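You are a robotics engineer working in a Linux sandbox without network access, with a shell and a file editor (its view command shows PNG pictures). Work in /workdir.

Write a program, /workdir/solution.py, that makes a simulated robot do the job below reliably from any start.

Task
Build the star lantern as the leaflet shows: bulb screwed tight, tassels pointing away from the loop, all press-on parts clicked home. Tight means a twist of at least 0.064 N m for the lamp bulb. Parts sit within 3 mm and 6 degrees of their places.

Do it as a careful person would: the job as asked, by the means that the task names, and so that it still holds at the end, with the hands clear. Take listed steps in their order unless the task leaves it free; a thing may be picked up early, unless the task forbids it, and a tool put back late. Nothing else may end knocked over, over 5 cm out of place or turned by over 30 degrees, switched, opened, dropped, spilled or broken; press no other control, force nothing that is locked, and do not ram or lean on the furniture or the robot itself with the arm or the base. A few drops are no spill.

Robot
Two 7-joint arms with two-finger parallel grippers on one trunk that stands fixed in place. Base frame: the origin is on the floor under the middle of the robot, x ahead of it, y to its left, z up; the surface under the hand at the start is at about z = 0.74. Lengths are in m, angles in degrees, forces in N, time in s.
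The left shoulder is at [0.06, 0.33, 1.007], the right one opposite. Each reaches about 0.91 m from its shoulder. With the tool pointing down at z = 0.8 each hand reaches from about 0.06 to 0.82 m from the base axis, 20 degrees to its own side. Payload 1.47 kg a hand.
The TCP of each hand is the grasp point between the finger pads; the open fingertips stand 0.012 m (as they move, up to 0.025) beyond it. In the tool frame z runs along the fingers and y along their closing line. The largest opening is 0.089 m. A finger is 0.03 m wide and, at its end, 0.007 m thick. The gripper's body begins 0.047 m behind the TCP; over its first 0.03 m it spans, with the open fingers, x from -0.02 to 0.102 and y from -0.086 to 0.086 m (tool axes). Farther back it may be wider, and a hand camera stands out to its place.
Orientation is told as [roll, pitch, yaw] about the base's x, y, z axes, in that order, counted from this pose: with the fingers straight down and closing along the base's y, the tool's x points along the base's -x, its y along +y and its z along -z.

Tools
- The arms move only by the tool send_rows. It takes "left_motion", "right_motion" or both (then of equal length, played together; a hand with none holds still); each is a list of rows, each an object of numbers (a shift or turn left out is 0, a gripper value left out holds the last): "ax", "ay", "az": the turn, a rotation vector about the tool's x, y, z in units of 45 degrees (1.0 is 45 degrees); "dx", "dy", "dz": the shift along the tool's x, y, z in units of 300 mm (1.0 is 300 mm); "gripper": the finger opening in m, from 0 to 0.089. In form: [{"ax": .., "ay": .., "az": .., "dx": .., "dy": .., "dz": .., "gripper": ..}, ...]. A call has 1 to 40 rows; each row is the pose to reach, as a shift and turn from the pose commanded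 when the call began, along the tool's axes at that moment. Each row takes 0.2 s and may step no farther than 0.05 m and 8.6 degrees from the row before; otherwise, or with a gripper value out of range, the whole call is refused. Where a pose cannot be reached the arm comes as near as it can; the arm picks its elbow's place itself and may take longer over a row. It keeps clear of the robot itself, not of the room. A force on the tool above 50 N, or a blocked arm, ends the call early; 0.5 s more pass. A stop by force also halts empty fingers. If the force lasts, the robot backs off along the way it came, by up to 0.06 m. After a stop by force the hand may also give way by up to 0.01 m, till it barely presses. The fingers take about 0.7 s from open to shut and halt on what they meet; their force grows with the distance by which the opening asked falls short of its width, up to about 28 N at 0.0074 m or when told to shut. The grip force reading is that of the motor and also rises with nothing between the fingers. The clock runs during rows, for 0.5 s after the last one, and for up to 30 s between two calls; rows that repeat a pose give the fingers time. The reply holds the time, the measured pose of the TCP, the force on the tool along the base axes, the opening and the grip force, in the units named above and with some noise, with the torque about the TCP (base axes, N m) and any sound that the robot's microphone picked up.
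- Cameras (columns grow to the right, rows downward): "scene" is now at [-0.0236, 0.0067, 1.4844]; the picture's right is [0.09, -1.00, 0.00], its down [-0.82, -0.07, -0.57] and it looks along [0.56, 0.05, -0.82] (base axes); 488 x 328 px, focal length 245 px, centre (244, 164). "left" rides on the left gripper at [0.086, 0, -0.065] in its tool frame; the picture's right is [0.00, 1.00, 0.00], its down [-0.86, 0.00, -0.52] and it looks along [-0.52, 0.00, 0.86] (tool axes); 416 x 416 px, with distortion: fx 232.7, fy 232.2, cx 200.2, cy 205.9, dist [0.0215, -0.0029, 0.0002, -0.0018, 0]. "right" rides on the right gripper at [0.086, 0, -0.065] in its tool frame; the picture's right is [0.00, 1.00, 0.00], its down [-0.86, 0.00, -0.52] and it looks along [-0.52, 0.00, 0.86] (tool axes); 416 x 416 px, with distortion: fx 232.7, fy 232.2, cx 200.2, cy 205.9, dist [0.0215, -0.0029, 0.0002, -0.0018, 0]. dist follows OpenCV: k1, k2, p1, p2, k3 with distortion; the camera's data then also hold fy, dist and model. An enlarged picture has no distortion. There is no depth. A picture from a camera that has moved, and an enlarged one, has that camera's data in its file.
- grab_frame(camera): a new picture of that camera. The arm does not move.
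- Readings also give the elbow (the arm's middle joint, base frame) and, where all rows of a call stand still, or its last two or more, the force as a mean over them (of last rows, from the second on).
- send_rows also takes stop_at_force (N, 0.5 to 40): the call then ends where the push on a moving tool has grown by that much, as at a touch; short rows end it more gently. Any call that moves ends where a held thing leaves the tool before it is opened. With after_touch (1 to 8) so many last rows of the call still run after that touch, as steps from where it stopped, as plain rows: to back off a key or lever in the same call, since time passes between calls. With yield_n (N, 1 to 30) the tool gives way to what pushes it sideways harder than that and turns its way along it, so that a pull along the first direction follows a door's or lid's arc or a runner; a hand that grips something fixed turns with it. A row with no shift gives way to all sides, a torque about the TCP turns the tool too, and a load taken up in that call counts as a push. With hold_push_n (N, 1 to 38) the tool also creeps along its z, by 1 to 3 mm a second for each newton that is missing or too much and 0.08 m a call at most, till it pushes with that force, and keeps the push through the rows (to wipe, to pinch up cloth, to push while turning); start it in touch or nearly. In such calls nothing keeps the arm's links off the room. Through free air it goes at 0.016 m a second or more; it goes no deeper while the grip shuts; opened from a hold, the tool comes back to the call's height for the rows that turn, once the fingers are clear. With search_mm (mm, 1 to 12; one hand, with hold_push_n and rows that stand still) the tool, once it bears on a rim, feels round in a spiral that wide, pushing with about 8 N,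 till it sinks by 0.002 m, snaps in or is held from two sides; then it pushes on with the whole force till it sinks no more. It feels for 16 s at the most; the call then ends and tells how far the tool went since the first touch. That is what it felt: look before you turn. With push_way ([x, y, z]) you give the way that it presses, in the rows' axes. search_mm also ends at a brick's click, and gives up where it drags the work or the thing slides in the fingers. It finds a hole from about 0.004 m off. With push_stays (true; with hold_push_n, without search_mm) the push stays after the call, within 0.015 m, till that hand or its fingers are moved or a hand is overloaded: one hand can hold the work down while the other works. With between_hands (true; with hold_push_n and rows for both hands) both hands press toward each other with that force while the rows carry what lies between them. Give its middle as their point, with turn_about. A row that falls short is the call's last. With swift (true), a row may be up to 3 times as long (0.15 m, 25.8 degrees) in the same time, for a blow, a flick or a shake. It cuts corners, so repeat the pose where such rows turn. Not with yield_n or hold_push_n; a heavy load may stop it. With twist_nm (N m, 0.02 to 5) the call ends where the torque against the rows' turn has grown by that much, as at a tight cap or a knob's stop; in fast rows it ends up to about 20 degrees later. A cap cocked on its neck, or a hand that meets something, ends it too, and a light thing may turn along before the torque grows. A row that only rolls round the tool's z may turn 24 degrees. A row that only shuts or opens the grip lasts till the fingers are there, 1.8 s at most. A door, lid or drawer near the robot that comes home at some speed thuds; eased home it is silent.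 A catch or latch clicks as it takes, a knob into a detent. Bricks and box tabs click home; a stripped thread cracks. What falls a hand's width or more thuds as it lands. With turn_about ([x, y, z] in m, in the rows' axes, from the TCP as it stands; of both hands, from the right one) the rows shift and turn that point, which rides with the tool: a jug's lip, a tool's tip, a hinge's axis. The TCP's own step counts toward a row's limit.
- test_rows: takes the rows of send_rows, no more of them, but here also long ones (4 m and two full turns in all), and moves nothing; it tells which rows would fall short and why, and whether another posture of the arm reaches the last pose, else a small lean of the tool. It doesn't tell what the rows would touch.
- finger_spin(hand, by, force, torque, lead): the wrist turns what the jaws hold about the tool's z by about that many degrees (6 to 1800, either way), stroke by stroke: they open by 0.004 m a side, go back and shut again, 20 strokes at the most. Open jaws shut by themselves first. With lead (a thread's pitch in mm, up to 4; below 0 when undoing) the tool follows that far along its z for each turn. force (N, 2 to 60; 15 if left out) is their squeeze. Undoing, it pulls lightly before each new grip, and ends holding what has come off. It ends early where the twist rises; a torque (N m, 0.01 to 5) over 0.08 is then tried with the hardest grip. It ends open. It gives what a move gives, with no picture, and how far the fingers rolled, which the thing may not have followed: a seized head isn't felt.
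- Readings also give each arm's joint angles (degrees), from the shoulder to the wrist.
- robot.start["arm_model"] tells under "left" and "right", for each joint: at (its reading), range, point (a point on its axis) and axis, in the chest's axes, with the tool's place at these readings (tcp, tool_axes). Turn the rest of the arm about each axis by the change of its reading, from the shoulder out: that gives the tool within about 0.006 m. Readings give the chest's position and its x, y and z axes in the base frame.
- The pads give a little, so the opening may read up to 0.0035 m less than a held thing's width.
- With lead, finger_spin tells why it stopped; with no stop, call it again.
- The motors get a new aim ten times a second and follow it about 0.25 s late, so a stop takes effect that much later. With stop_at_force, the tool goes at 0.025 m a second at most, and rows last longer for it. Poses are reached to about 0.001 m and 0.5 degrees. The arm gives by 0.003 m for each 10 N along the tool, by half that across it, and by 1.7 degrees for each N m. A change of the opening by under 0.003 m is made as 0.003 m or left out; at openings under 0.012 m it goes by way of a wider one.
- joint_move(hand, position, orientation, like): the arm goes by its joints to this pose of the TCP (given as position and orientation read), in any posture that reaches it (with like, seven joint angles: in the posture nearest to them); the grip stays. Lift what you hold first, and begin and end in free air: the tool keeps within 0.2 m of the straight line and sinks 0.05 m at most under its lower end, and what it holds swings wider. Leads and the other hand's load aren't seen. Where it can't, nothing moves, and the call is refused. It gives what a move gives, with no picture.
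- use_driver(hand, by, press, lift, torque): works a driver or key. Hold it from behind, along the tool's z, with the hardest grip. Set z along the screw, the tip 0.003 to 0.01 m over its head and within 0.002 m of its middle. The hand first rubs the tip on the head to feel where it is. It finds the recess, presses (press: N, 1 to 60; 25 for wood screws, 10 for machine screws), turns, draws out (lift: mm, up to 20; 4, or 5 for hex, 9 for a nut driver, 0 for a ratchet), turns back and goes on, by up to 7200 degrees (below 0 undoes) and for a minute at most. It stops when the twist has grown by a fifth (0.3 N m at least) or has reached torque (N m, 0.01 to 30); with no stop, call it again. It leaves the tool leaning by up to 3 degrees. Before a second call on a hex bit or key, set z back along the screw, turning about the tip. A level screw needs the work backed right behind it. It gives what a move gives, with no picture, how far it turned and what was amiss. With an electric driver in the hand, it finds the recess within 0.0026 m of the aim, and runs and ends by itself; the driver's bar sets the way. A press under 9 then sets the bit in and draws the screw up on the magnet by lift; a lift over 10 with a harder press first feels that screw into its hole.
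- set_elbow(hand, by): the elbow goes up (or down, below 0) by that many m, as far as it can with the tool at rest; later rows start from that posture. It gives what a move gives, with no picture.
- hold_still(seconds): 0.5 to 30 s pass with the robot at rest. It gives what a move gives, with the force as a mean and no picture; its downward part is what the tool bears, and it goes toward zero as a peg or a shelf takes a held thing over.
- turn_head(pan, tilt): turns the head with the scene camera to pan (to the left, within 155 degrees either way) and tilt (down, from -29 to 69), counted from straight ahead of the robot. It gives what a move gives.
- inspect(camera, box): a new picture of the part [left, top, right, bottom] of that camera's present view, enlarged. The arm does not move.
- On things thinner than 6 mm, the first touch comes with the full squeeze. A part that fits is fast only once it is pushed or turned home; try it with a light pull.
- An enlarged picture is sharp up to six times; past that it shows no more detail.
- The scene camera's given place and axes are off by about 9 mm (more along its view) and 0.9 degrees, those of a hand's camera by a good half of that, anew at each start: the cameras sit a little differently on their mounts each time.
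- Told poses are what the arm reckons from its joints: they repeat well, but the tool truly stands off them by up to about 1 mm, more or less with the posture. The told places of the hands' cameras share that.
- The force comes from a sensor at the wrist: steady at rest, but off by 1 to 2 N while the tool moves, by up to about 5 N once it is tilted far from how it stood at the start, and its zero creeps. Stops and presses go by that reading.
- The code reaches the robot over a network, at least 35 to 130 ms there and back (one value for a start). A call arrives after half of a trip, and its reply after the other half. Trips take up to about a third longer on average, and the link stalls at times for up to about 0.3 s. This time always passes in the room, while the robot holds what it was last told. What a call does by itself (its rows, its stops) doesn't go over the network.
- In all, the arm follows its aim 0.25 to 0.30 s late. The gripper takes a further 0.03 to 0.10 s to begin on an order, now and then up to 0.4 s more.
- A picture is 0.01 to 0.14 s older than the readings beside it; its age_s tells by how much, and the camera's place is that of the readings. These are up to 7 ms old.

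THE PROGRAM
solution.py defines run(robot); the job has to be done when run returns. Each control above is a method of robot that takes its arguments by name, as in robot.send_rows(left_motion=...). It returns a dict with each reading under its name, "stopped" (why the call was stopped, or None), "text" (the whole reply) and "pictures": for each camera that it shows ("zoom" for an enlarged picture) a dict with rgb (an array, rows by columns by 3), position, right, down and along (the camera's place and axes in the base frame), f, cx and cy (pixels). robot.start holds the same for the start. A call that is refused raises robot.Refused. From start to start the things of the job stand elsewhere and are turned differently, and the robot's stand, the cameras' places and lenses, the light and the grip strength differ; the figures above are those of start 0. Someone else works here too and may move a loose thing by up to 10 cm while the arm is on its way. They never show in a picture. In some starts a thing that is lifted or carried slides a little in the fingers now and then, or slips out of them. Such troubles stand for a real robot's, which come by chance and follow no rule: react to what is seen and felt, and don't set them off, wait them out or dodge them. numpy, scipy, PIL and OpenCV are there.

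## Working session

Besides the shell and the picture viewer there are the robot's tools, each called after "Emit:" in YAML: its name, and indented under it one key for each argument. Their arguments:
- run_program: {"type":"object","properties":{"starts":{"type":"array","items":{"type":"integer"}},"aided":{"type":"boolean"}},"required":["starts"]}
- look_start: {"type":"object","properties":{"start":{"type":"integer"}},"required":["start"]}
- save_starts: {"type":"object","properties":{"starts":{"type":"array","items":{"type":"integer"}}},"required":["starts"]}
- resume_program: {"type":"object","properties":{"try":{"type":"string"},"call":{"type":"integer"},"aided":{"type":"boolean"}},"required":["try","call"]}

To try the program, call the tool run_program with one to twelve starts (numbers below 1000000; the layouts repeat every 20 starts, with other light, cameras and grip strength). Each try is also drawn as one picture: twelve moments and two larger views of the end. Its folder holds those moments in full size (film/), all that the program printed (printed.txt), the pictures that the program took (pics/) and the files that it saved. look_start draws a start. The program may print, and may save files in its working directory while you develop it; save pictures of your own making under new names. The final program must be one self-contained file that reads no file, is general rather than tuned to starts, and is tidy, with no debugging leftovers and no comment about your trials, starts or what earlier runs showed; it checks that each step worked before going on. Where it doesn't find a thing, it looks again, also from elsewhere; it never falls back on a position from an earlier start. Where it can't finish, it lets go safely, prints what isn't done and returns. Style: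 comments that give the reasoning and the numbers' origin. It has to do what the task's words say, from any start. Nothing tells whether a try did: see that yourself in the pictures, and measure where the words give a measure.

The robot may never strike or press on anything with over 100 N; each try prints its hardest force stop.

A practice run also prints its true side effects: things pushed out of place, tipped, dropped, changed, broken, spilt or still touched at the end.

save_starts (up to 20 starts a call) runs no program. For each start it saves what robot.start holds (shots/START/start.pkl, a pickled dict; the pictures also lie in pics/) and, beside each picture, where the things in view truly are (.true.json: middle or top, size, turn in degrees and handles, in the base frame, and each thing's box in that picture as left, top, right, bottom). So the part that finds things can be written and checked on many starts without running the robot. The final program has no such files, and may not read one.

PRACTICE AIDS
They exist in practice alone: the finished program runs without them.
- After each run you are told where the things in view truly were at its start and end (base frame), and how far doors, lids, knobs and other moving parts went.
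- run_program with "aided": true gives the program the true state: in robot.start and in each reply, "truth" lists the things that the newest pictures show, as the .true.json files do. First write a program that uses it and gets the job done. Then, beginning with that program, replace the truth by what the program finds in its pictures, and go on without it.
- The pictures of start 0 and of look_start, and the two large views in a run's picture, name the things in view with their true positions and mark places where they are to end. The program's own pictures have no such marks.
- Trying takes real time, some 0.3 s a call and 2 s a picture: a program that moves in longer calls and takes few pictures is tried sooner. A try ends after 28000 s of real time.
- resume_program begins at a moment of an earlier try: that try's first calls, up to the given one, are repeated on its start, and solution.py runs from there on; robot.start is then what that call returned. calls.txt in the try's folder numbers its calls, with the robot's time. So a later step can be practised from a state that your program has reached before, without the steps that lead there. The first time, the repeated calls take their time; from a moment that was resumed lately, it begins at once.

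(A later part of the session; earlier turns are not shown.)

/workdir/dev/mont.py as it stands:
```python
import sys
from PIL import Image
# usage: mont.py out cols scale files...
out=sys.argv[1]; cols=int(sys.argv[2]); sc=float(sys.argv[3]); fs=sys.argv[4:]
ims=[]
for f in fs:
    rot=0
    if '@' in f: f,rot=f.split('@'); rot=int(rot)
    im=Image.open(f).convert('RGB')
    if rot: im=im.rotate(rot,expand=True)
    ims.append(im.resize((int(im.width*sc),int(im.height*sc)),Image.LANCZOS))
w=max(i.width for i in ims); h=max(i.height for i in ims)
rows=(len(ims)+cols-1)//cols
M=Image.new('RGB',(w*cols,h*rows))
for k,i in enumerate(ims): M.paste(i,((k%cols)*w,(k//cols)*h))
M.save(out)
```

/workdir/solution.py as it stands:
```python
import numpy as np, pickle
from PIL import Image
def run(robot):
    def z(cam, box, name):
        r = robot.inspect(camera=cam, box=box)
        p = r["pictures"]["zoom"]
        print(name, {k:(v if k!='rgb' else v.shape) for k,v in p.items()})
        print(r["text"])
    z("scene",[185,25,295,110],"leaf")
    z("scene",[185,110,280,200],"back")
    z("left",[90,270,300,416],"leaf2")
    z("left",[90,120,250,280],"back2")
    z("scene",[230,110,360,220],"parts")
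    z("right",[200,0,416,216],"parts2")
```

View /workdir/pics/m.png

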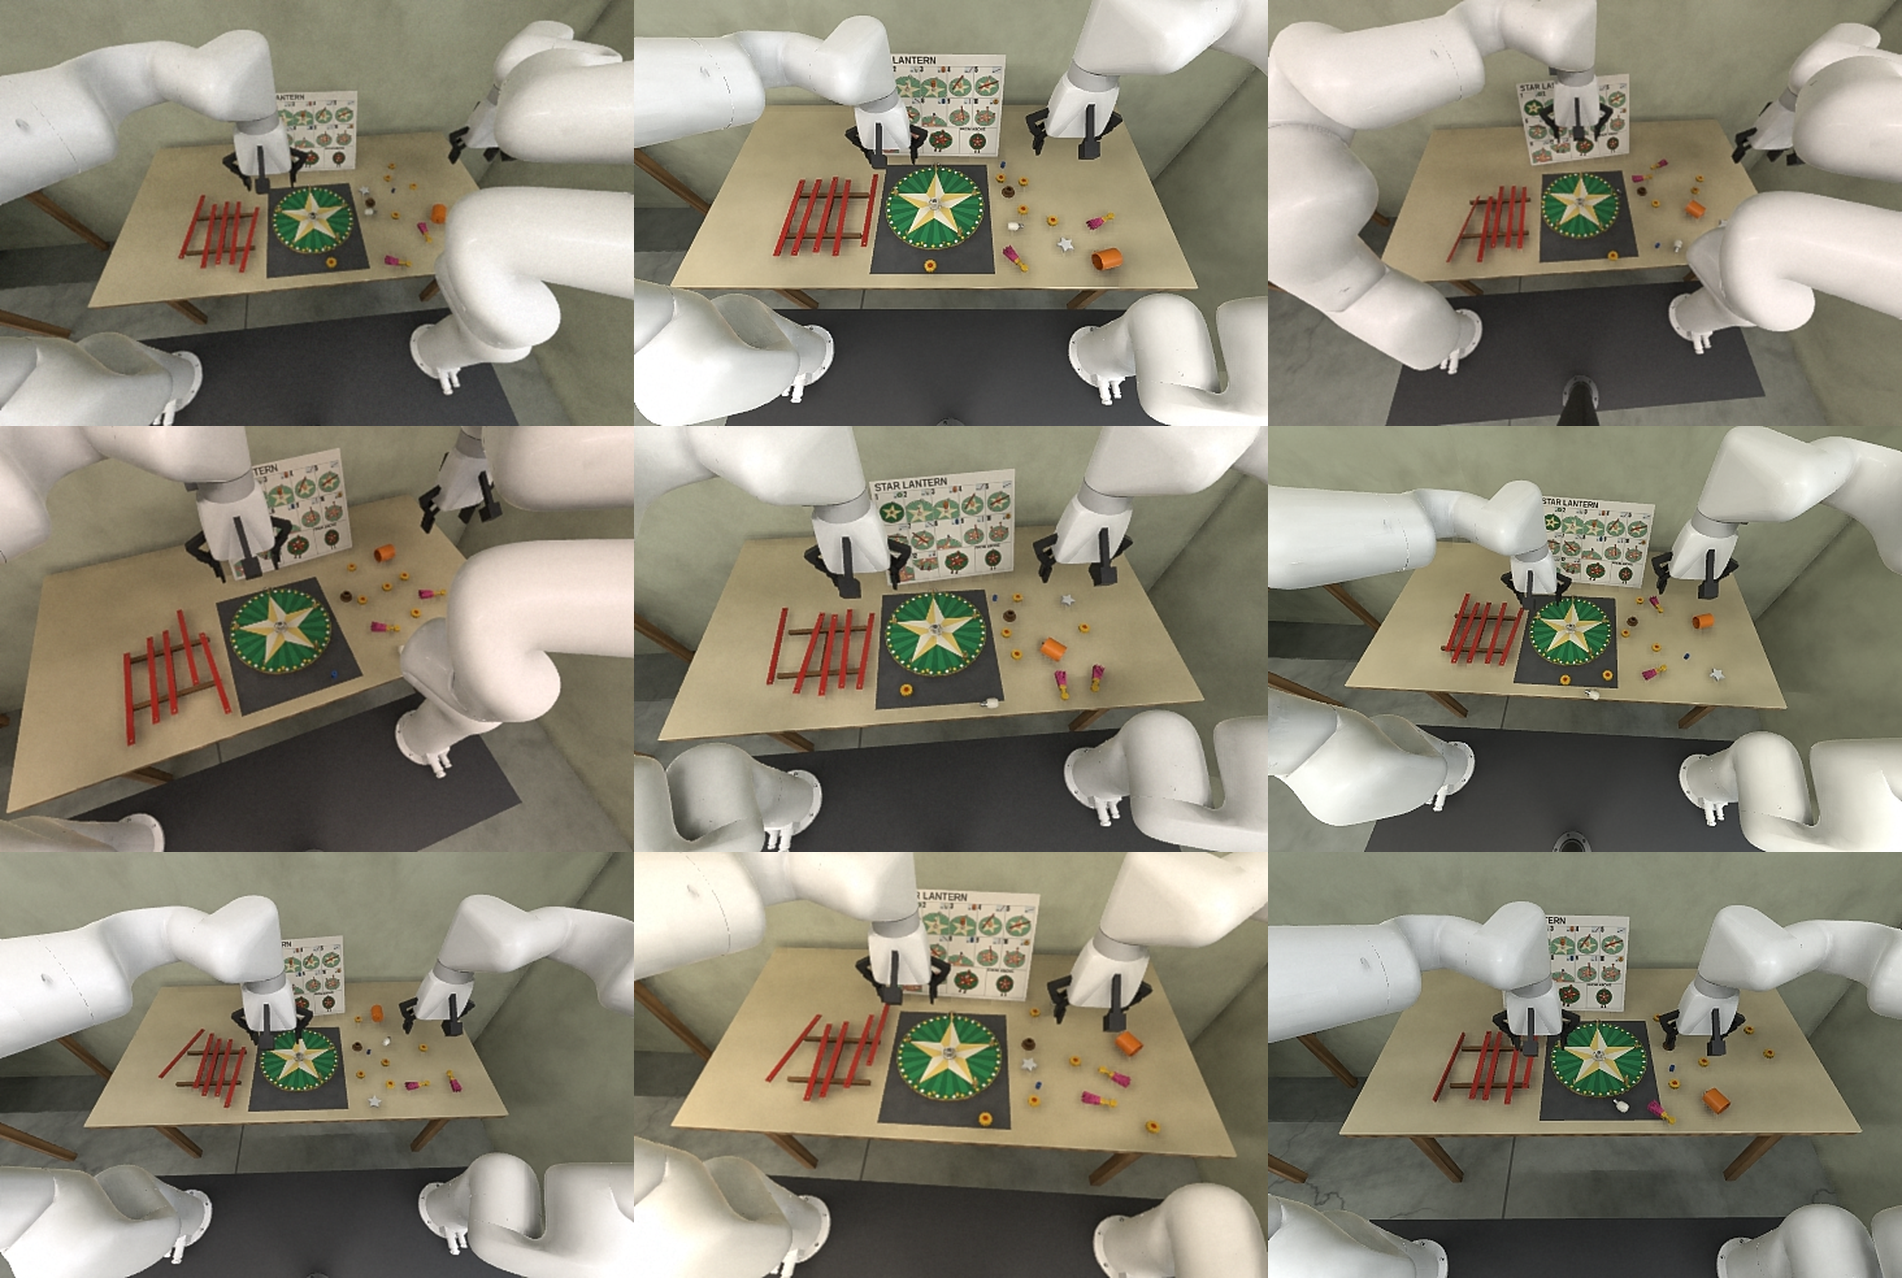

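```bash
cd /workdir; cat > dev/lib0.py <<'EOF'
import numpy as np, pickle, json, time
from PIL import Image
from scipy.spatial.transform import Rotation as Rot
R0 = np.diag([-1.0, 1.0, -1.0])
def rpy(r=0, p=0, y=0):
    return Rot.from_euler('xyz', [r, p, y], degrees=True).as_matrix() @ R0
def to_rpy(R):
    return Rot.from_matrix(R @ R0).as_euler('xyz', degrees=True)
class Bot:
    def __init__(s, robot):
        s.r = robot; s.st = dict(robot.start); s.n=0
    def upd(s, rep):
        s.st.update({k:v for k,v in rep.items()}); return rep
    def pose(s, h):
        return np.array(s.st[h+'_position']), rpy(*s.st[h+'_orientation'])
    def rows(s, h, way, grip=None, step=0.045, turn=8.0):
        p0, Ra = s.pose(h); out=[]; p, R = p0, Ra
        for q, Q in way:
            q=np.array(q,float)
            Q = R if Q is None else Q
            w = Rot.from_matrix(R.T@Q).as_rotvec()
            n = max(1,int(np.ceil(max(np.linalg.norm(q-p)/step, np.degrees(np.linalg.norm(w))/turn))))
            for k in range(1,n+1):
                pp = p+(q-p)*k/n; RR = R@Rot.from_rotvec(w*k/n).as_matrix()
                d = Ra.T@(pp-p0)/0.3; a = np.degrees(Rot.from_matrix(Ra.T@RR).as_rotvec())/45
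                row=dict(zip(('dx','dy','dz','ax','ay','az'),map(float,[*d,*a])))
                if grip is not None: row['gripper']=grip
                out.append(row)
            p,R=q,Q
        return out
    def move(s, h, p, R=None, grip=None, step=0.045, turn=8.0, **kw):
        while True:
            rows = s.rows(h, [(p,R)], grip, step, turn)
            rep = s.upd(s.r.send_rows(**{h+'_motion':rows[:20 if len(rows)>22 else 40]}, **kw))
            if rep['stopped'] or len(rows)<=22: break
        return rep
    def grip(s,h,g):
        return s.upd(s.r.send_rows(**{h+'_motion':[{'gripper':g}]}))
    def save(s, pic, name):
        Image.fromarray(pic['rgb']).save(name+'.png'); pickle.dump(pic,open(name+'.pkl','wb'))
    def zoom(s, cam, box, name):
        p = s.r.inspect(camera=cam, box=[int(b) for b in box])['pictures']['zoom']; s.save(p,name); return p
    def frame(s, cam, name):
        rep = s.r.grab_frame(camera=cam); p=rep['pictures'][cam]; s.save(p,name); return p
    def say(s,h,tag=''):
        t=s.st; print(tag, t['clock'], t[h+'_position'], t[h+'_orientation'], 'F',t[h+'_wrist_force'],'T',t[h+'_torque'],'gap',t[h+'_finger_gap'],t[h+'_grip_force'],'q',t[h+'_joint angles'], t['stopped'])
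def proj(pic,P):
    d=np.asarray(P)-pic['position']; z=d@pic['along']
    return np.array([pic['cx']+pic['f']*(d@pic['right'])/z, pic['cy']+pic.get('fy',pic['f'])*(d@pic['down'])/z])
def campose(target, dist, yaw=0, pitch=0):
    """TCP pose whose camera looks at target from dist."""
    R=rpy(0,pitch,yaw); al=R@np.array([-0.518,0,0.855])
    c=np.array(target)-al*dist
    return c-R@np.array([0.086,0,-0.065]), R
EOF
cat dev/lib0.py > solution.py; cat >> solution.py <<'EOF'
def run(robot):
    b=Bot(robot)
    rep=b.move('left',[0.60,0.10,0.98],rpy(0,-30,0)); b.say('left'); print(rep['text']); print(rep.keys(), rep['pictures'].keys())
    b.frame('left','L0')
    rep=b.move('left',[0.40,0.45,1.05],rpy(0,0,0)); b.say('left')
    b.frame('scene','S0')
    for i,x in enumerate((170,205,240)):
        for j,y in enumerate((28,55,80)):
            b.zoom('scene',[x,y,x+50,y+34],f'leaf{j}{i}')
EOF
```

```text
(no output)
```

Emit:
run_program:
  starts: [0]
  aided: true

```text
start 0: the program ran to its end; ended at 6 s after 13 calls; force stops 0; side effects: none; picture: runs/005_start0/film.png
truly, at the start (base frame, m): lantern back middle [0.529, 0.1, 0.766], turned -90.0 degrees; star slat middle [0.49, 0.31, 0.757], turned 4.0 degrees; star slat middle [0.51, 0.364, 0.757], turned -1.0 degrees; star slat middle [0.487, 0.415, 0.757], turned 0.0 degrees; star slat middle [0.475, 0.458, 0.757], turned -5.0 degrees; star slat middle [0.449, 0.521, 0.757], turned -5.0 degrees; spacer bead middle [0.642, -0.13, 0.749], turned -30.0 degrees; rosette middle [0.338, 0.037, 0.75], turned -17.0 degrees; rosette middle [0.448, -0.099, 0.748], turned -77.0 degrees; rosette middle [0.594, -0.211, 0.748], turned -70.0 degrees; rosette middle [0.446, -0.164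, 0.748], turned 123.0 degrees; rosette middle [0.534, -0.336, 0.748], turned 105.0 degrees; lamp bulb middle [0.364, -0.147, 0.752], turned 95.0 degrees; lamp shade middle [0.675, -0.239, 0.764], turned -62.0 degrees; centre star middle [0.462, -0.232, 0.747], turned 11.0 degrees; tassel middle [0.312, -0.089, 0.75], turned 170.0 degrees
truly, at the end (base frame, m): lantern back middle [0.529, 0.1, 0.766], turned -90.0 degrees; star slat middle [0.49, 0.31, 0.757], turned 4.0 degrees; star slat middle [0.51, 0.364, 0.757], turned -1.0 degrees; star slat middle [0.487, 0.415, 0.757], turned 0.0 degrees; star slat middle [0.475, 0.458, 0.757], turned -5.0 degrees; star slat middle [0.449, 0.521, 0.757], turned -5.0 degrees; spacer bead middle [0.642, -0.13, 0.749], turned -30.0 degrees; rosette middle [0.338, 0.037, 0.75], turned -17.0 degrees; rosette middle [0.448, -0.099, 0.748], turned -77.0 degrees; rosette middle [0.594, -0.211, 0.748], turned -70.0 degrees; rosette middle [0.446, -0.164, 0.748], turned 123.0 degrees; rosette middle [0.534, -0.336, 0.748], turned 105.0 degrees; lamp bulb middle [0.364, -0.147, 0.752], turned 95.0 degrees; lamp shade middle [0.675, -0.239, 0.764], turned -62.0 degrees; centre star middle [0.462, -0.232, 0.747], turned 11.0 degrees; tassel middle [0.312, -0.089, 0.75], turned 170.0 degrees
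 1.9 [0.6003, 0.1003, 0.9802] [0.1, -29.8, 0.0] F [0.1, -0.2, -0.2] T [0.02, -0.01, 0.01] gap 0.0888 0.0 q [55.5, 6.8, -30.7, 118.2, -18.6, 30.2, -140.1] None
clock: 1.9
left_position: [0.6003, 0.1003, 0.9802]
left_orientation: [0.1, -29.8, 0.0]
left_wrist_force: [0.1, -0.2, -0.2]
left_torque: [0.02, -0.01, 0.01]
left_finger_gap: 0.0888
left_grip_force: 0.0
left_joint angles: [55.5, 6.8, -30.7, 118.2, -18.6, 30.2, -140.1]
left_elbow: [0.1271, 0.28, 1.293]
right_position: [0.5808, -0.3028, 1.0089]
right_orientation: [0.0, 0.0, 0.0]
right_wrist_force: [-0.1, -0.3, -0.1]
right_torque: [0.04, -0.02, 0.0]
right_finger_gap: 0.0888
right_grip_force: 0.2
right_joint angles: [116.7, -41.7, -89.4, 96.8, -41.9, 85.4, -148.3]
right_elbow: [0.1941, -0.4801, 1.226]
left joints allow a turn about the tool's z of: [30.0, -360.0]
chest position: [0.0001, -0.0001, 1.007]
chest axes: [[1.0, -0.0001, -0.0001], [0.0001, 1.0, 0.0], [0.0001, 0.0, 1.0]]
head pan, tilt: [4.9, 55.6]
dict_keys(['stopped', 'text', 'clock', 'left_position', 'left_orientation', 'left_wrist_force', 'left_torque', 'left_finger_gap', 'left_grip_force', 'left_joint angles', 'left_elbow', 'right_position', 'right_orientation', 'right_wrist_force', 'right_torque', 'right_finger_gap', 'right_grip_force', 'right_joint angles', 'right_elbow', "left joints allow a turn about the tool's z of", 'chest position', 'chest axes', 'head pan, tilt', 'truth', 'pictures']) dict_keys([])
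 4.6 [0.3995, 0.4496, 1.0484] [-0.2, -0.6, -0.2] F [0.0, 0.0, -0.2] T [-0.02, -0.01, 0.0] gap 0.0888 0.0 q [48.5, -42.7, -48.9, 124.7, -30.7, 86.3, -170.0] None
```

```bash
cd /workdir; ls runs/005_start0 runs/005_start0/*; R=runs/005_start0; python3 dev/mont.py pics/m.png 3 1.3 $R/leaf??.png
```

```text
runs/005_start0/L0.pkl
runs/005_start0/L0.png
runs/005_start0/S0.pkl
runs/005_start0/S0.png
runs/005_start0/calls.txt
runs/005_start0/film.png
runs/005_start0/leaf00.pkl
runs/005_start0/leaf00.png
runs/005_start0/leaf01.pkl
runs/005_start0/leaf01.png
runs/005_start0/leaf02.pkl
runs/005_start0/leaf02.png
runs/005_start0/leaf10.pkl
runs/005_start0/leaf10.png
runs/005_start0/leaf11.pkl
runs/005_start0/leaf11.png
runs/005_start0/leaf12.pkl
runs/005_start0/leaf12.png
runs/005_start0/leaf20.pkl
runs/005_start0/leaf20.png
runs/005_start0/leaf21.pkl
runs/005_start0/leaf21.png
runs/005_start0/leaf22.pkl
runs/005_start0/leaf22.png
runs/005_start0/printed.txt
runs/005_start0/solution.py

runs/005_start0:
L0.pkl
L0.png
S0.pkl
S0.png
calls.txt
film
film.png
leaf00.pkl
leaf00.png
leaf01.pkl
leaf01.png
leaf02.pkl
leaf02.png
leaf10.pkl
leaf10.png
leaf11.pkl
leaf11.png
leaf12.pkl
leaf12.png
leaf20.pkl
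leaf20.png
leaf21.pkl
leaf21.png
leaf22.pkl
leaf22.png
pics
printed.txt
solution.py

runs/005_start0/film:
00_0s.png
01_0s.png
02_0s.png
03_5s.png
04_5s.png
05_5s.png
06_5s.png
07_5s.png
08_5s.png
09_6s.png
10_6s.png
11_6s.png

runs/005_start0/pics:
000_left.json
000_left.png
000_right.json
000_right.png
000_scene.json
000_scene.png
002_left.json
002_left.png
004_scene.json
004_scene.png
005_zoom.json
005_zoom.png
006_zoom.json
006_zoom.png
007_zoom.json
007_zoom.png
008_zoom.json
008_zoom.png
009_zoom.json
009_zoom.png
010_zoom.json
010_zoom.png
011_zoom.json
011_zoom.png
012_zoom.json
012_zoom.png
013_zoom.json
013_zoom.png
```

View /workdir/pics/m.png

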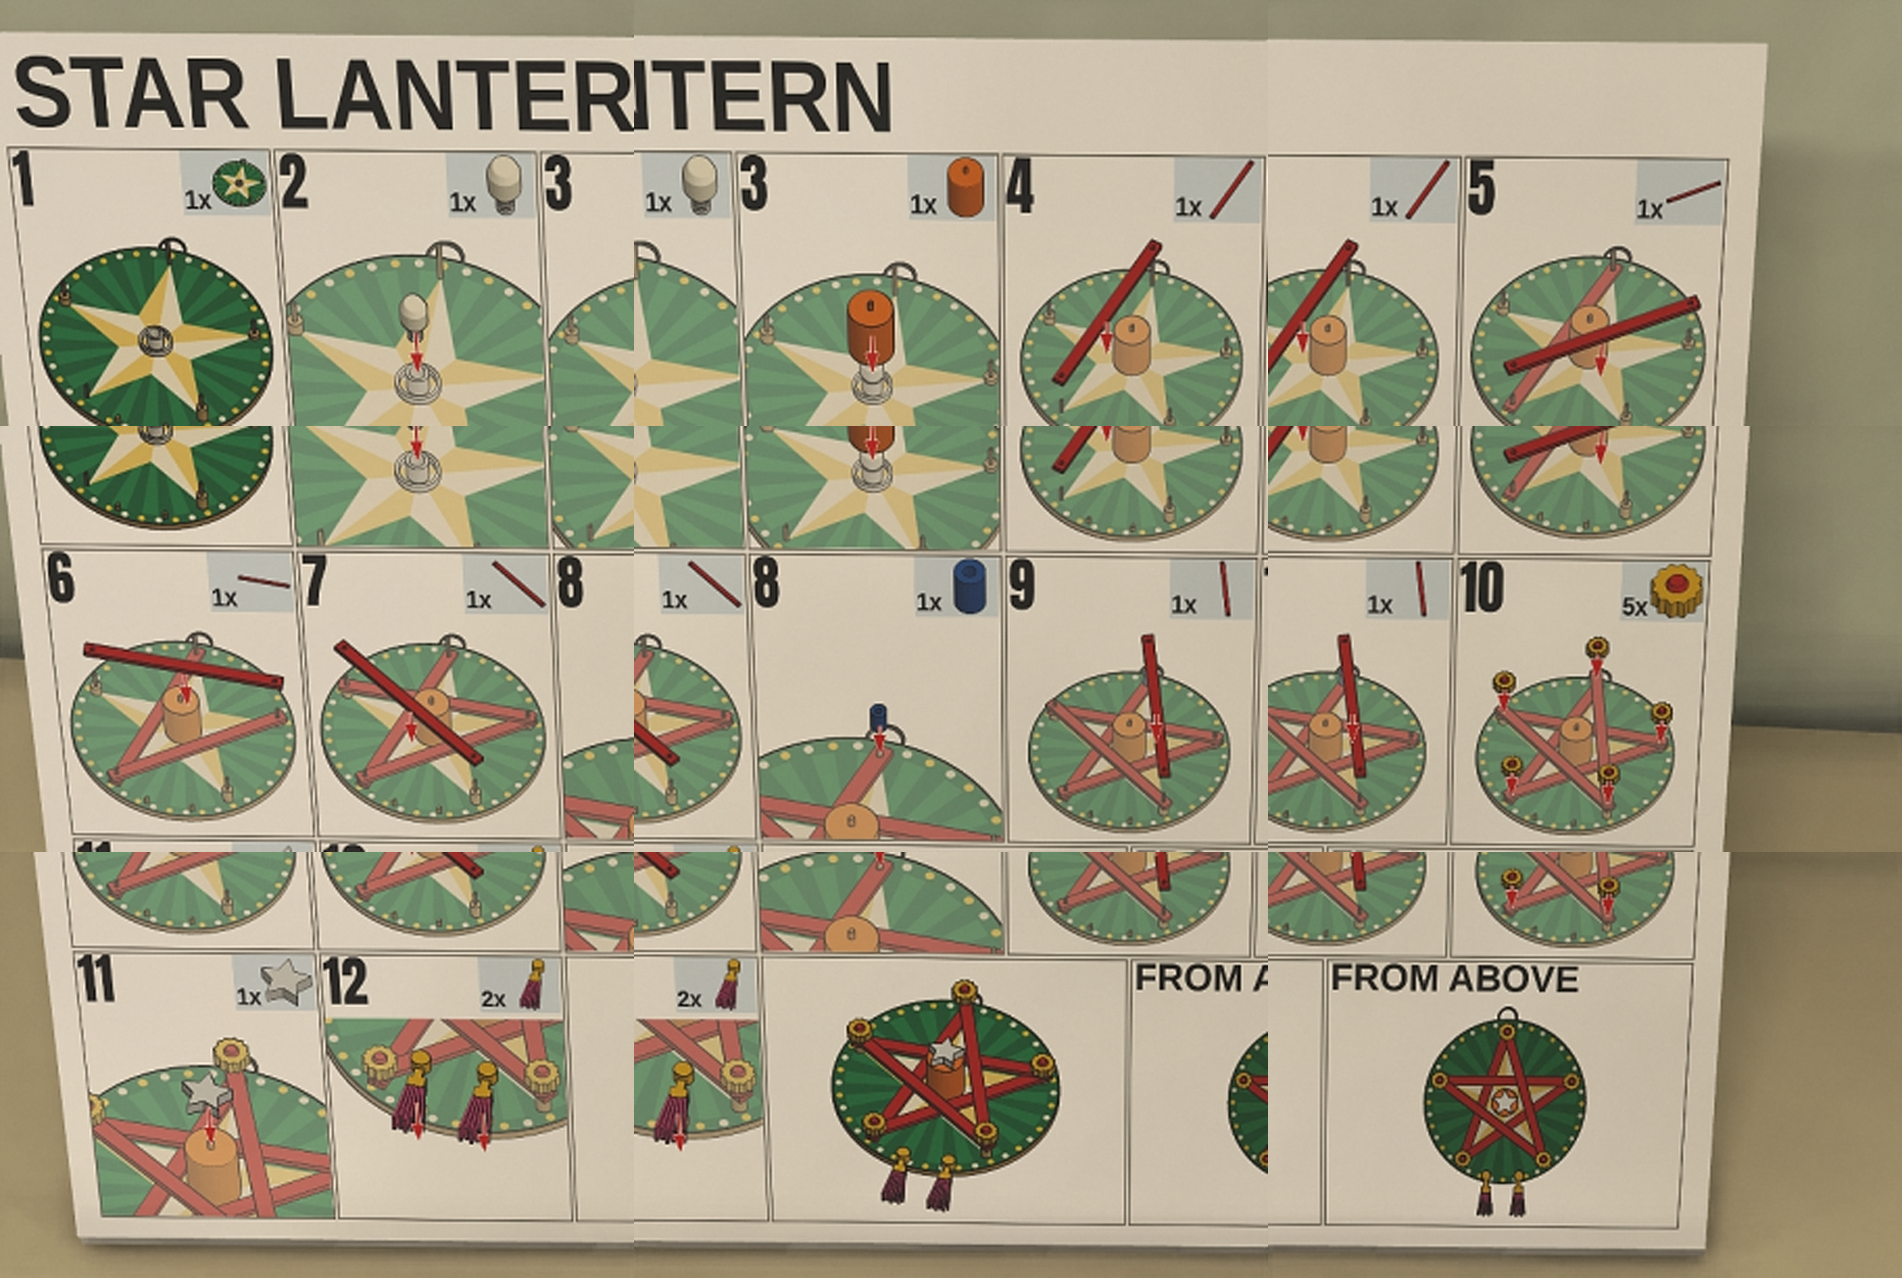

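```bash
cd /workdir; cat dev/lib0.py > solution.py; cat >> solution.py <<'EOF'
def zat(b,cam,P,half,name):
    pic=b.frame(cam,name+'_full'); u,v=proj(pic,P)
    u=min(max(u,half),416-half); v=min(max(v,half),416-half)
    return b.zoom(cam,[u-half,v-half,u+half,v+half],name)
def run(robot):
    b=Bot(robot)
    b.move('left',[0.40,0.40,1.05],rpy(0,0,0)); b.say('left')
    T={'bulb':(0.364,-0.147,0.752),'tassel':(0.312,-0.089,0.75),'star':(0.462,-0.232,0.747),'cup':(0.55,-0.115,0.75),'bead':(0.642,-0.13,0.749),'shade':(0.675,-0.239,0.764),'ros':(0.534,-0.336,0.748)}
    for k,P in T.items():
        p,R=campose(P,0.20,0,0); b.move('right',p,R); b.say('right',k)
        zat(b,'right',P,55,k)
    for k,P in {'sock':(0.52,0.1,0.76),'pegs':(0.39,0.1,0.755)}.items():
        p,R=campose(P,0.22,0,-20); b.move('right',p,R); b.say('right',k)
        zat(b,'right',P,50 if k=='sock' else 110,k)
    p,R=campose((0.52,0.1,0.75),0.28,0,25); b.move('right',p,R); b.say('right'); b.frame('right','top')
    b.move('right',[0.45,-0.25,1.0],rpy(0,0,0))
    for g in (0.06,0.048,0.03,0.016,0.0):
        b.grip('right',g); b.say('right',str(g)); b.frame('right',f'g{int(g*1000):02d}')
    p,R=campose((0.49,0.41,0.757),0.25,0,25); b.move('left',p,R); b.say('left'); b.frame('left','slats')
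    zat(b,'left',(0.38,0.33,0.757),50,'slatend')
EOF
```

```text
(no output)
```

Emit:
run_program:
  starts: [0]
  aided: true

```text
start 0: the program ran to its end; ended at 35 s after 45 calls; force stops 0; side effects: none; picture: runs/006_start0/film.png
truly, at the start (base frame, m): lantern back middle [0.529, 0.1, 0.766], turned -90.0 degrees; star slat middle [0.49, 0.31, 0.757], turned 4.0 degrees; star slat middle [0.51, 0.364, 0.757], turned -1.0 degrees; star slat middle [0.487, 0.415, 0.757], turned 0.0 degrees; star slat middle [0.475, 0.458, 0.757], turned -5.0 degrees; star slat middle [0.449, 0.521, 0.757], turned -5.0 degrees; spacer bead middle [0.642, -0.13, 0.749], turned -30.0 degrees; rosette middle [0.338, 0.037, 0.75], turned -17.0 degrees; rosette middle [0.448, -0.099, 0.748], turned -77.0 degrees; rosette middle [0.594, -0.211, 0.748], turned -70.0 degrees; rosette middle [0.446, -0.164, 0.748], turned 123.0 degrees; rosette middle [0.534, -0.336, 0.748], turned 105.0 degrees; lamp bulb middle [0.364, -0.147, 0.752], turned 95.0 degrees; lamp shade middle [0.675, -0.239, 0.764], turned -62.0 degrees; centre star middle [0.462, -0.232, 0.747], turned 11.0 degrees; tassel middle [0.312, -0.089, 0.75], turned 170.0 degrees
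truly, at the end (base frame, m): lantern back middle [0.529, 0.1, 0.766], turned -90.0 degrees; star slat middle [0.49, 0.31, 0.757], turned 4.0 degrees; star slat middle [0.51, 0.364, 0.757], turned -1.0 degrees; star slat middle [0.487, 0.415, 0.757], turned 0.0 degrees; star slat middle [0.475, 0.458, 0.757], turned -5.0 degrees; star slat middle [0.449, 0.521, 0.757], turned -5.0 degrees; spacer bead middle [0.642, -0.13, 0.749], turned -30.0 degrees; rosette middle [0.338, 0.037, 0.75], turned -17.0 degrees; rosette middle [0.448, -0.099, 0.748], turned -77.0 degrees; rosette middle [0.594, -0.211, 0.748], turned -70.0 degrees; rosette middle [0.446, -0.164, 0.748], turned 123.0 degrees; rosette middle [0.534, -0.336, 0.748], turned 105.0 degrees; lamp bulb middle [0.364, -0.147, 0.752], turned 95.0 degrees; lamp shade middle [0.668, -0.174, 0.764], turned -152.0 degrees; centre star middle [0.462, -0.232, 0.747], turned 11.0 degrees; tassel middle [0.312, -0.089, 0.75], turned 170.0 degrees
44.4, 56.6, -113.1] None
tassel 6.1 [0.2945, -0.0885, 0.8562] [-0.2, -0.1, 0.0] F [0.0, 0.0, 0.1] T [-0.01, 0.0, 0.0] gap 0.0888 0.1 q [110.5, -34.4, -65.0, 150.5, -39.9, 53.2, -103.4] None
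star 8.2 [0.4448, -0.2323, 0.8515] [0.2, 0.2, 0.0] F [-0.1, 0.0, 0.0] T [0.01, -0.02, 0.0] gap 0.0888 0.0 q [102.0, -40.5, -84.2, 137.9, -48.8, 58.6, -129.5] None
cup 10.7 [0.5325, -0.1159, 0.8568] [0.1, 0.1, 0.0] F [-0.2, 0.1, 0.0] T [-0.01, -0.02, 0.01] gap 0.0888 0.1 q [142.0, -43.5, -106.3, 111.5, -47.4, 63.5, -124.1] None
bead 12.3 [0.6239, -0.1292, 0.8556] [0.2, 0.3, 0.2] F [0.0, 0.4, 0.1] T [-0.03, -0.02, 0.0] gap 0.0888 0.1 q [153.2, -53.0, -114.0, 89.7, -50.1, 71.2, -132.4] None
shade 14.6 [0.6568, -0.2378, 0.8706] [0.0, -0.2, 0.0] F [0.2, -0.2, -0.2] T [0.05, 0.02, 0.01] gap 0.0888 0.0 q [143.0, -52.3, -113.5, 87.9, -49.5, 72.8, -143.5] None
ros 17.1 [0.5169, -0.3356, 0.8532] [-0.1, -0.3, -0.1] F [0.0, 0.1, -0.1] T [-0.01, 0.0, 0.0] gap 0.0888 0.2 q [102.5, -39.5, -96.4, 126.0, -47.5, 59.1, -146.6] None
sock 20.2 [0.4518, 0.1001, 0.8655] [-0.1, -19.9, 0.0] F [-1.0, -0.2, -0.1] T [0.03, -0.12, 0.0] gap 0.0888 0.0 q [175.3, -44.7, -109.8, 107.4, -69.7, 63.7, -86.0] None
pegs 21.7 [0.322, 0.0988, 0.861] [-0.1, -20.1, -0.1] F [-0.7, -0.3, 0.1] T [0.02, -0.09, 0.02] gap 0.0888 0.1 q [174.1, -37.6, -100.7, 122.6, -67.1, 63.3, -71.0] None
 23.6 [0.4496, 0.1006, 0.9032] [0.3, 6.4, 0.2] F [0.5, 0.0, -0.3] T [0.01, 0.07, 0.02] gap 0.0888 0.1 q [175.2, -67.2, -91.9, 85.1, -60.8, 91.0, -100.1] None
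0.06 27.9 [0.4479, -0.2509, 1.0017] [-0.4, -0.3, -0.1] F [0.2, 0.1, -0.3] T [0.0, 0.02, -0.01] gap 0.0601 0.0 q [110.6, -71.5, -59.7, 121.4, -58.0, 104.3, -118.8] None
0.048 29.1 [0.4478, -0.2509, 1.0017] [-0.4, -0.3, -0.1] F [0.0, 0.0, -0.2] T [0.01, 0.0, 0.0] gap 0.048 0.0 q [110.6, -71.5, -59.7, 121.4, -58.0, 104.3, -118.8] None
0.03 30.2 [0.4478, -0.2509, 1.0017] [-0.4, -0.3, -0.1] F [0.3, 0.0, -0.1] T [0.01, 0.05, -0.01] gap 0.03 0.1 q [110.6, -71.5, -59.7, 121.4, -58.0, 104.3, -118.8] None
0.016 31.4 [0.4478, -0.2509, 1.0017] [-0.4, -0.3, -0.1] F [0.0, 0.0, -0.2] T [0.01, 0.01, 0.0] gap 0.016 0.0 q [110.6, -71.5, -59.7, 121.4, -58.0, 104.3, -118.8] None
0.0 32.5 [0.4478, -0.2509, 1.0017] [-0.4, -0.3, -0.1] F [0.0, 0.0, -0.2] T [0.01, 0.0, 0.0] gap 0.0 22.9 q [110.6, -71.5, -59.7, 121.4, -58.0, 104.3, -118.8] None
 34.2 [0.5144, 0.4093, 0.9113] [-0.1, 25.0, 0.2] F [0.7, 0.1, 0.3] T [-0.02, 0.06, 0.01] gap 0.0888 0.1 q [120.5, -41.9, -111.3, 94.5, -33.2, 96.4, -163.3] None
```

```bash
cd /workdir; R=runs/006_start0; python3 dev/mont.py pics/m.png 4 1.15 $R/{bulb,tassel,star,cup,bead,shade,ros,sock,pegs,top,slats,slatend}.png@180; python3 dev/mont.py pics/m2.png 3 1.15 $R/g{60,48,30,16,00}.png $R/ros_full.png
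```

```text
(no output)
```

View /workdir/pics/m.png

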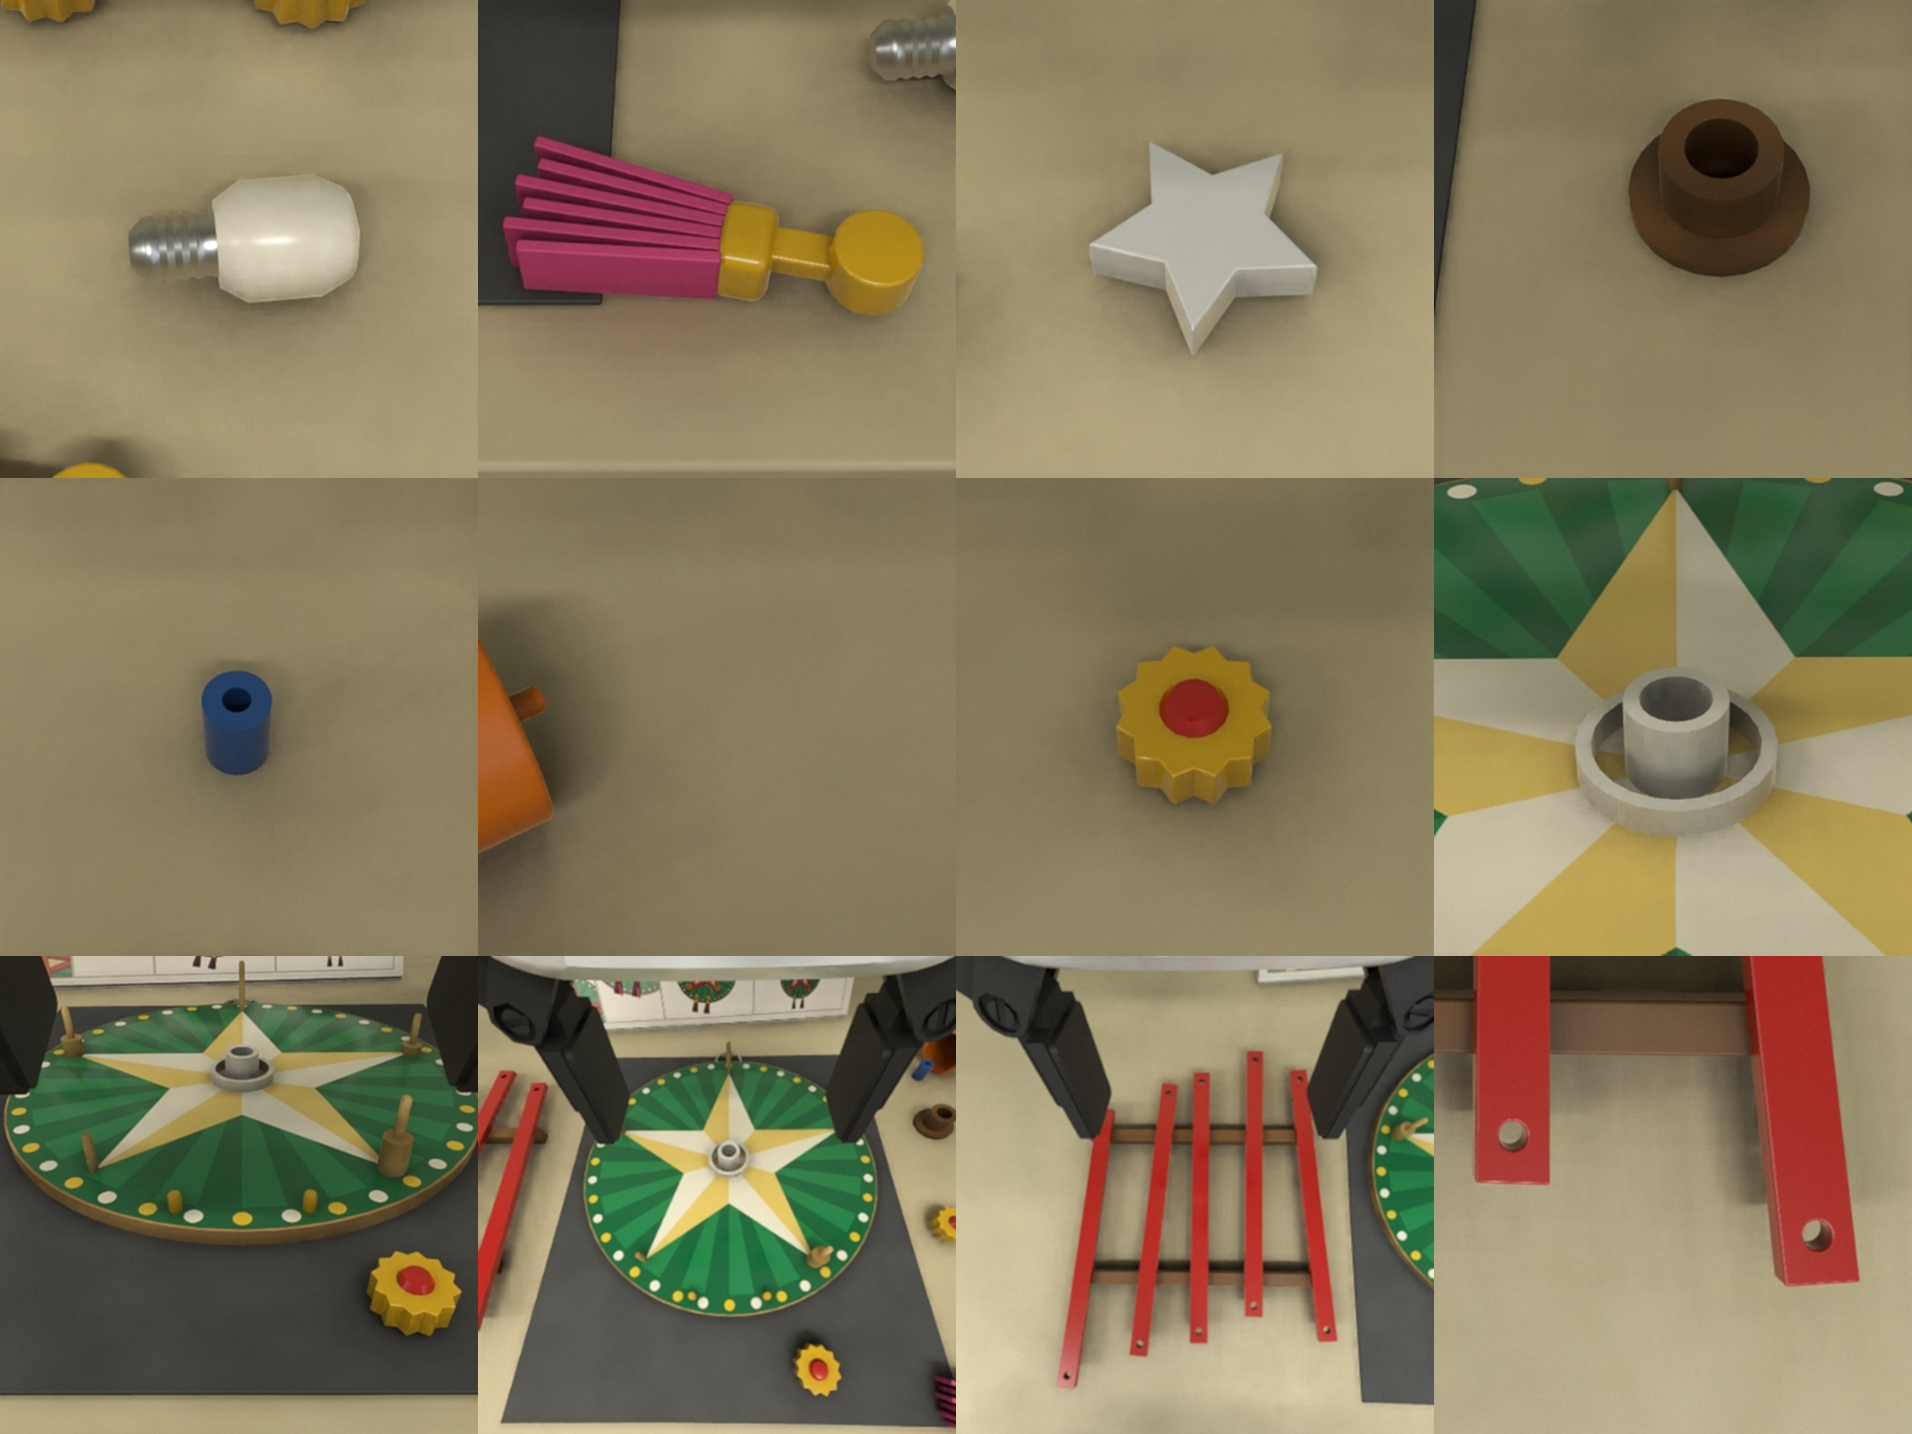

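View /workdir/pics/m2.png

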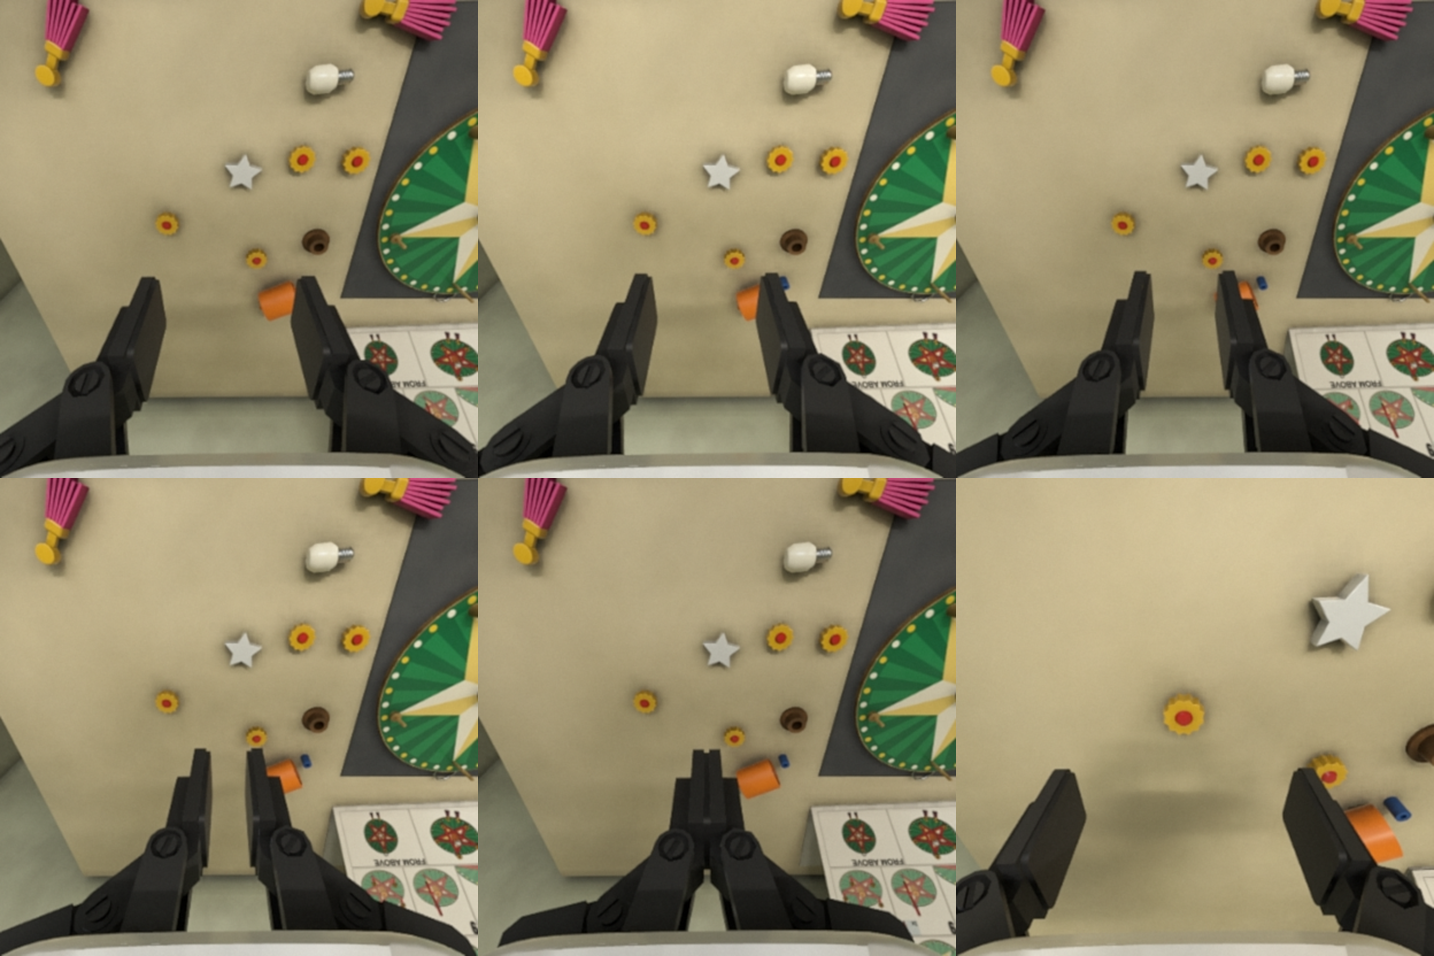

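```bash
cd /workdir
cat > dev/kin_test.py <<'EOF'
import pickle, numpy as np
from scipy.spatial.transform import Rotation as Rot
np.set_printoptions(precision=4,suppress=True)
for s in (0,1,2):
  d=pickle.load(open(f'shots/{s}/start.pkl','rb'))
  for h in ('left','right'):
    m=d['arm_model'][h]
    def fk(q):
        R=np.eye(3);t=np.zeros(3);pts=[];axs=[]
        for i in range(7):
            a=np.array(m['axis'][i]);a/=np.linalg.norm(a);p=np.array(m['point'][i])
            pts.append(R@p+t);axs.append(R@a)
            Q=Rot.from_rotvec(a*np.radians(q[i]-m['at'][i])).as_matrix()
            t=R@(p-Q@p)+t;R=R@Q
        return R@np.array(m['tcp'])+t,R@np.array(m['tool_axes']).T,np.array(pts),np.array(axs)
    p,R,pts,axs=fk(np.zeros(7))
    if s==0: print(h,p,'\n',R,'\n',np.c_[pts,axs])
    else: print(h,p)
    if s==0 and h=='right':
        for q,P in (([175.3,-44.7,-109.8,107.4,-69.7,63.7,-86.0],[0.4518,0.1001,0.8655]),([110.5,-34.4,-65.0,150.5,-39.9,53.2,-103.4],[0.2945,-0.0885,0.8562])):
            print(fk(q)[0]+[0,0,1.007]-P)
EOF
python3 dev/kin_test.py; python3 -c "import cv2,scipy,numpy;print(cv2.__version__,scipy.__version__,numpy.__version__)"; python3 -c "import matplotlib" ; python3 -c "import mujoco"
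```

```text
left [-0.0411  0.3302  0.8823] 
 [[-1.      0.     -0.0001]
 [-0.     -1.      0.0001]
 [-0.0001  0.0001  1.    ]] 
 [[ 0.06    0.33    0.      0.      0.     -1.    ]
 [ 0.06    0.33    0.      0.0001  1.      0.    ]
 [ 0.06    0.33    0.293   0.     -0.     -1.    ]
 [ 0.1125  0.33    0.2931  0.      1.     -0.    ]
 [ 0.0351  0.3301  0.6356  0.     -0.0002 -1.    ]
 [ 0.0351  0.3301  0.6356 -0.0001  1.     -0.0001]
 [-0.041   0.3301  0.7325  0.0001 -0.0001 -1.    ]]
right [-0.0409 -0.3301  0.8824] 
 [[-1.      0.      0.0002]
 [-0.     -1.     -0.0001]
 [ 0.0002 -0.0001  1.    ]] 
 [[ 0.06   -0.33    0.      0.      0.      1.    ]
 [ 0.06   -0.33    0.      0.      1.      0.    ]
 [ 0.06   -0.33    0.293   0.0001 -0.      1.    ]
 [ 0.1125 -0.33    0.293  -0.      1.      0.    ]
 [ 0.035  -0.3301  0.6356  0.0001 -0.0001  1.    ]
 [ 0.035  -0.3301  0.6356  0.      1.      0.0001]
 [-0.0409 -0.33    0.7326  0.0002 -0.0001  1.    ]]
[ 0.0004 -0.0006 -0.0004]
[-0.0005  0.0003 -0.    ]
left [-0.0411  0.3301  0.8823]
right [-0.041  -0.3301  0.8823]
left [-0.041   0.3301  0.8823]
right [-0.041  -0.3301  0.8822]
4.12.0 1.16.1 2.3.5Traceback (most recent call last):
  File "<string>", line 1, in <module>
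    import matplotlib
ModuleNotFoundError: No module named 'matplotlib'
```

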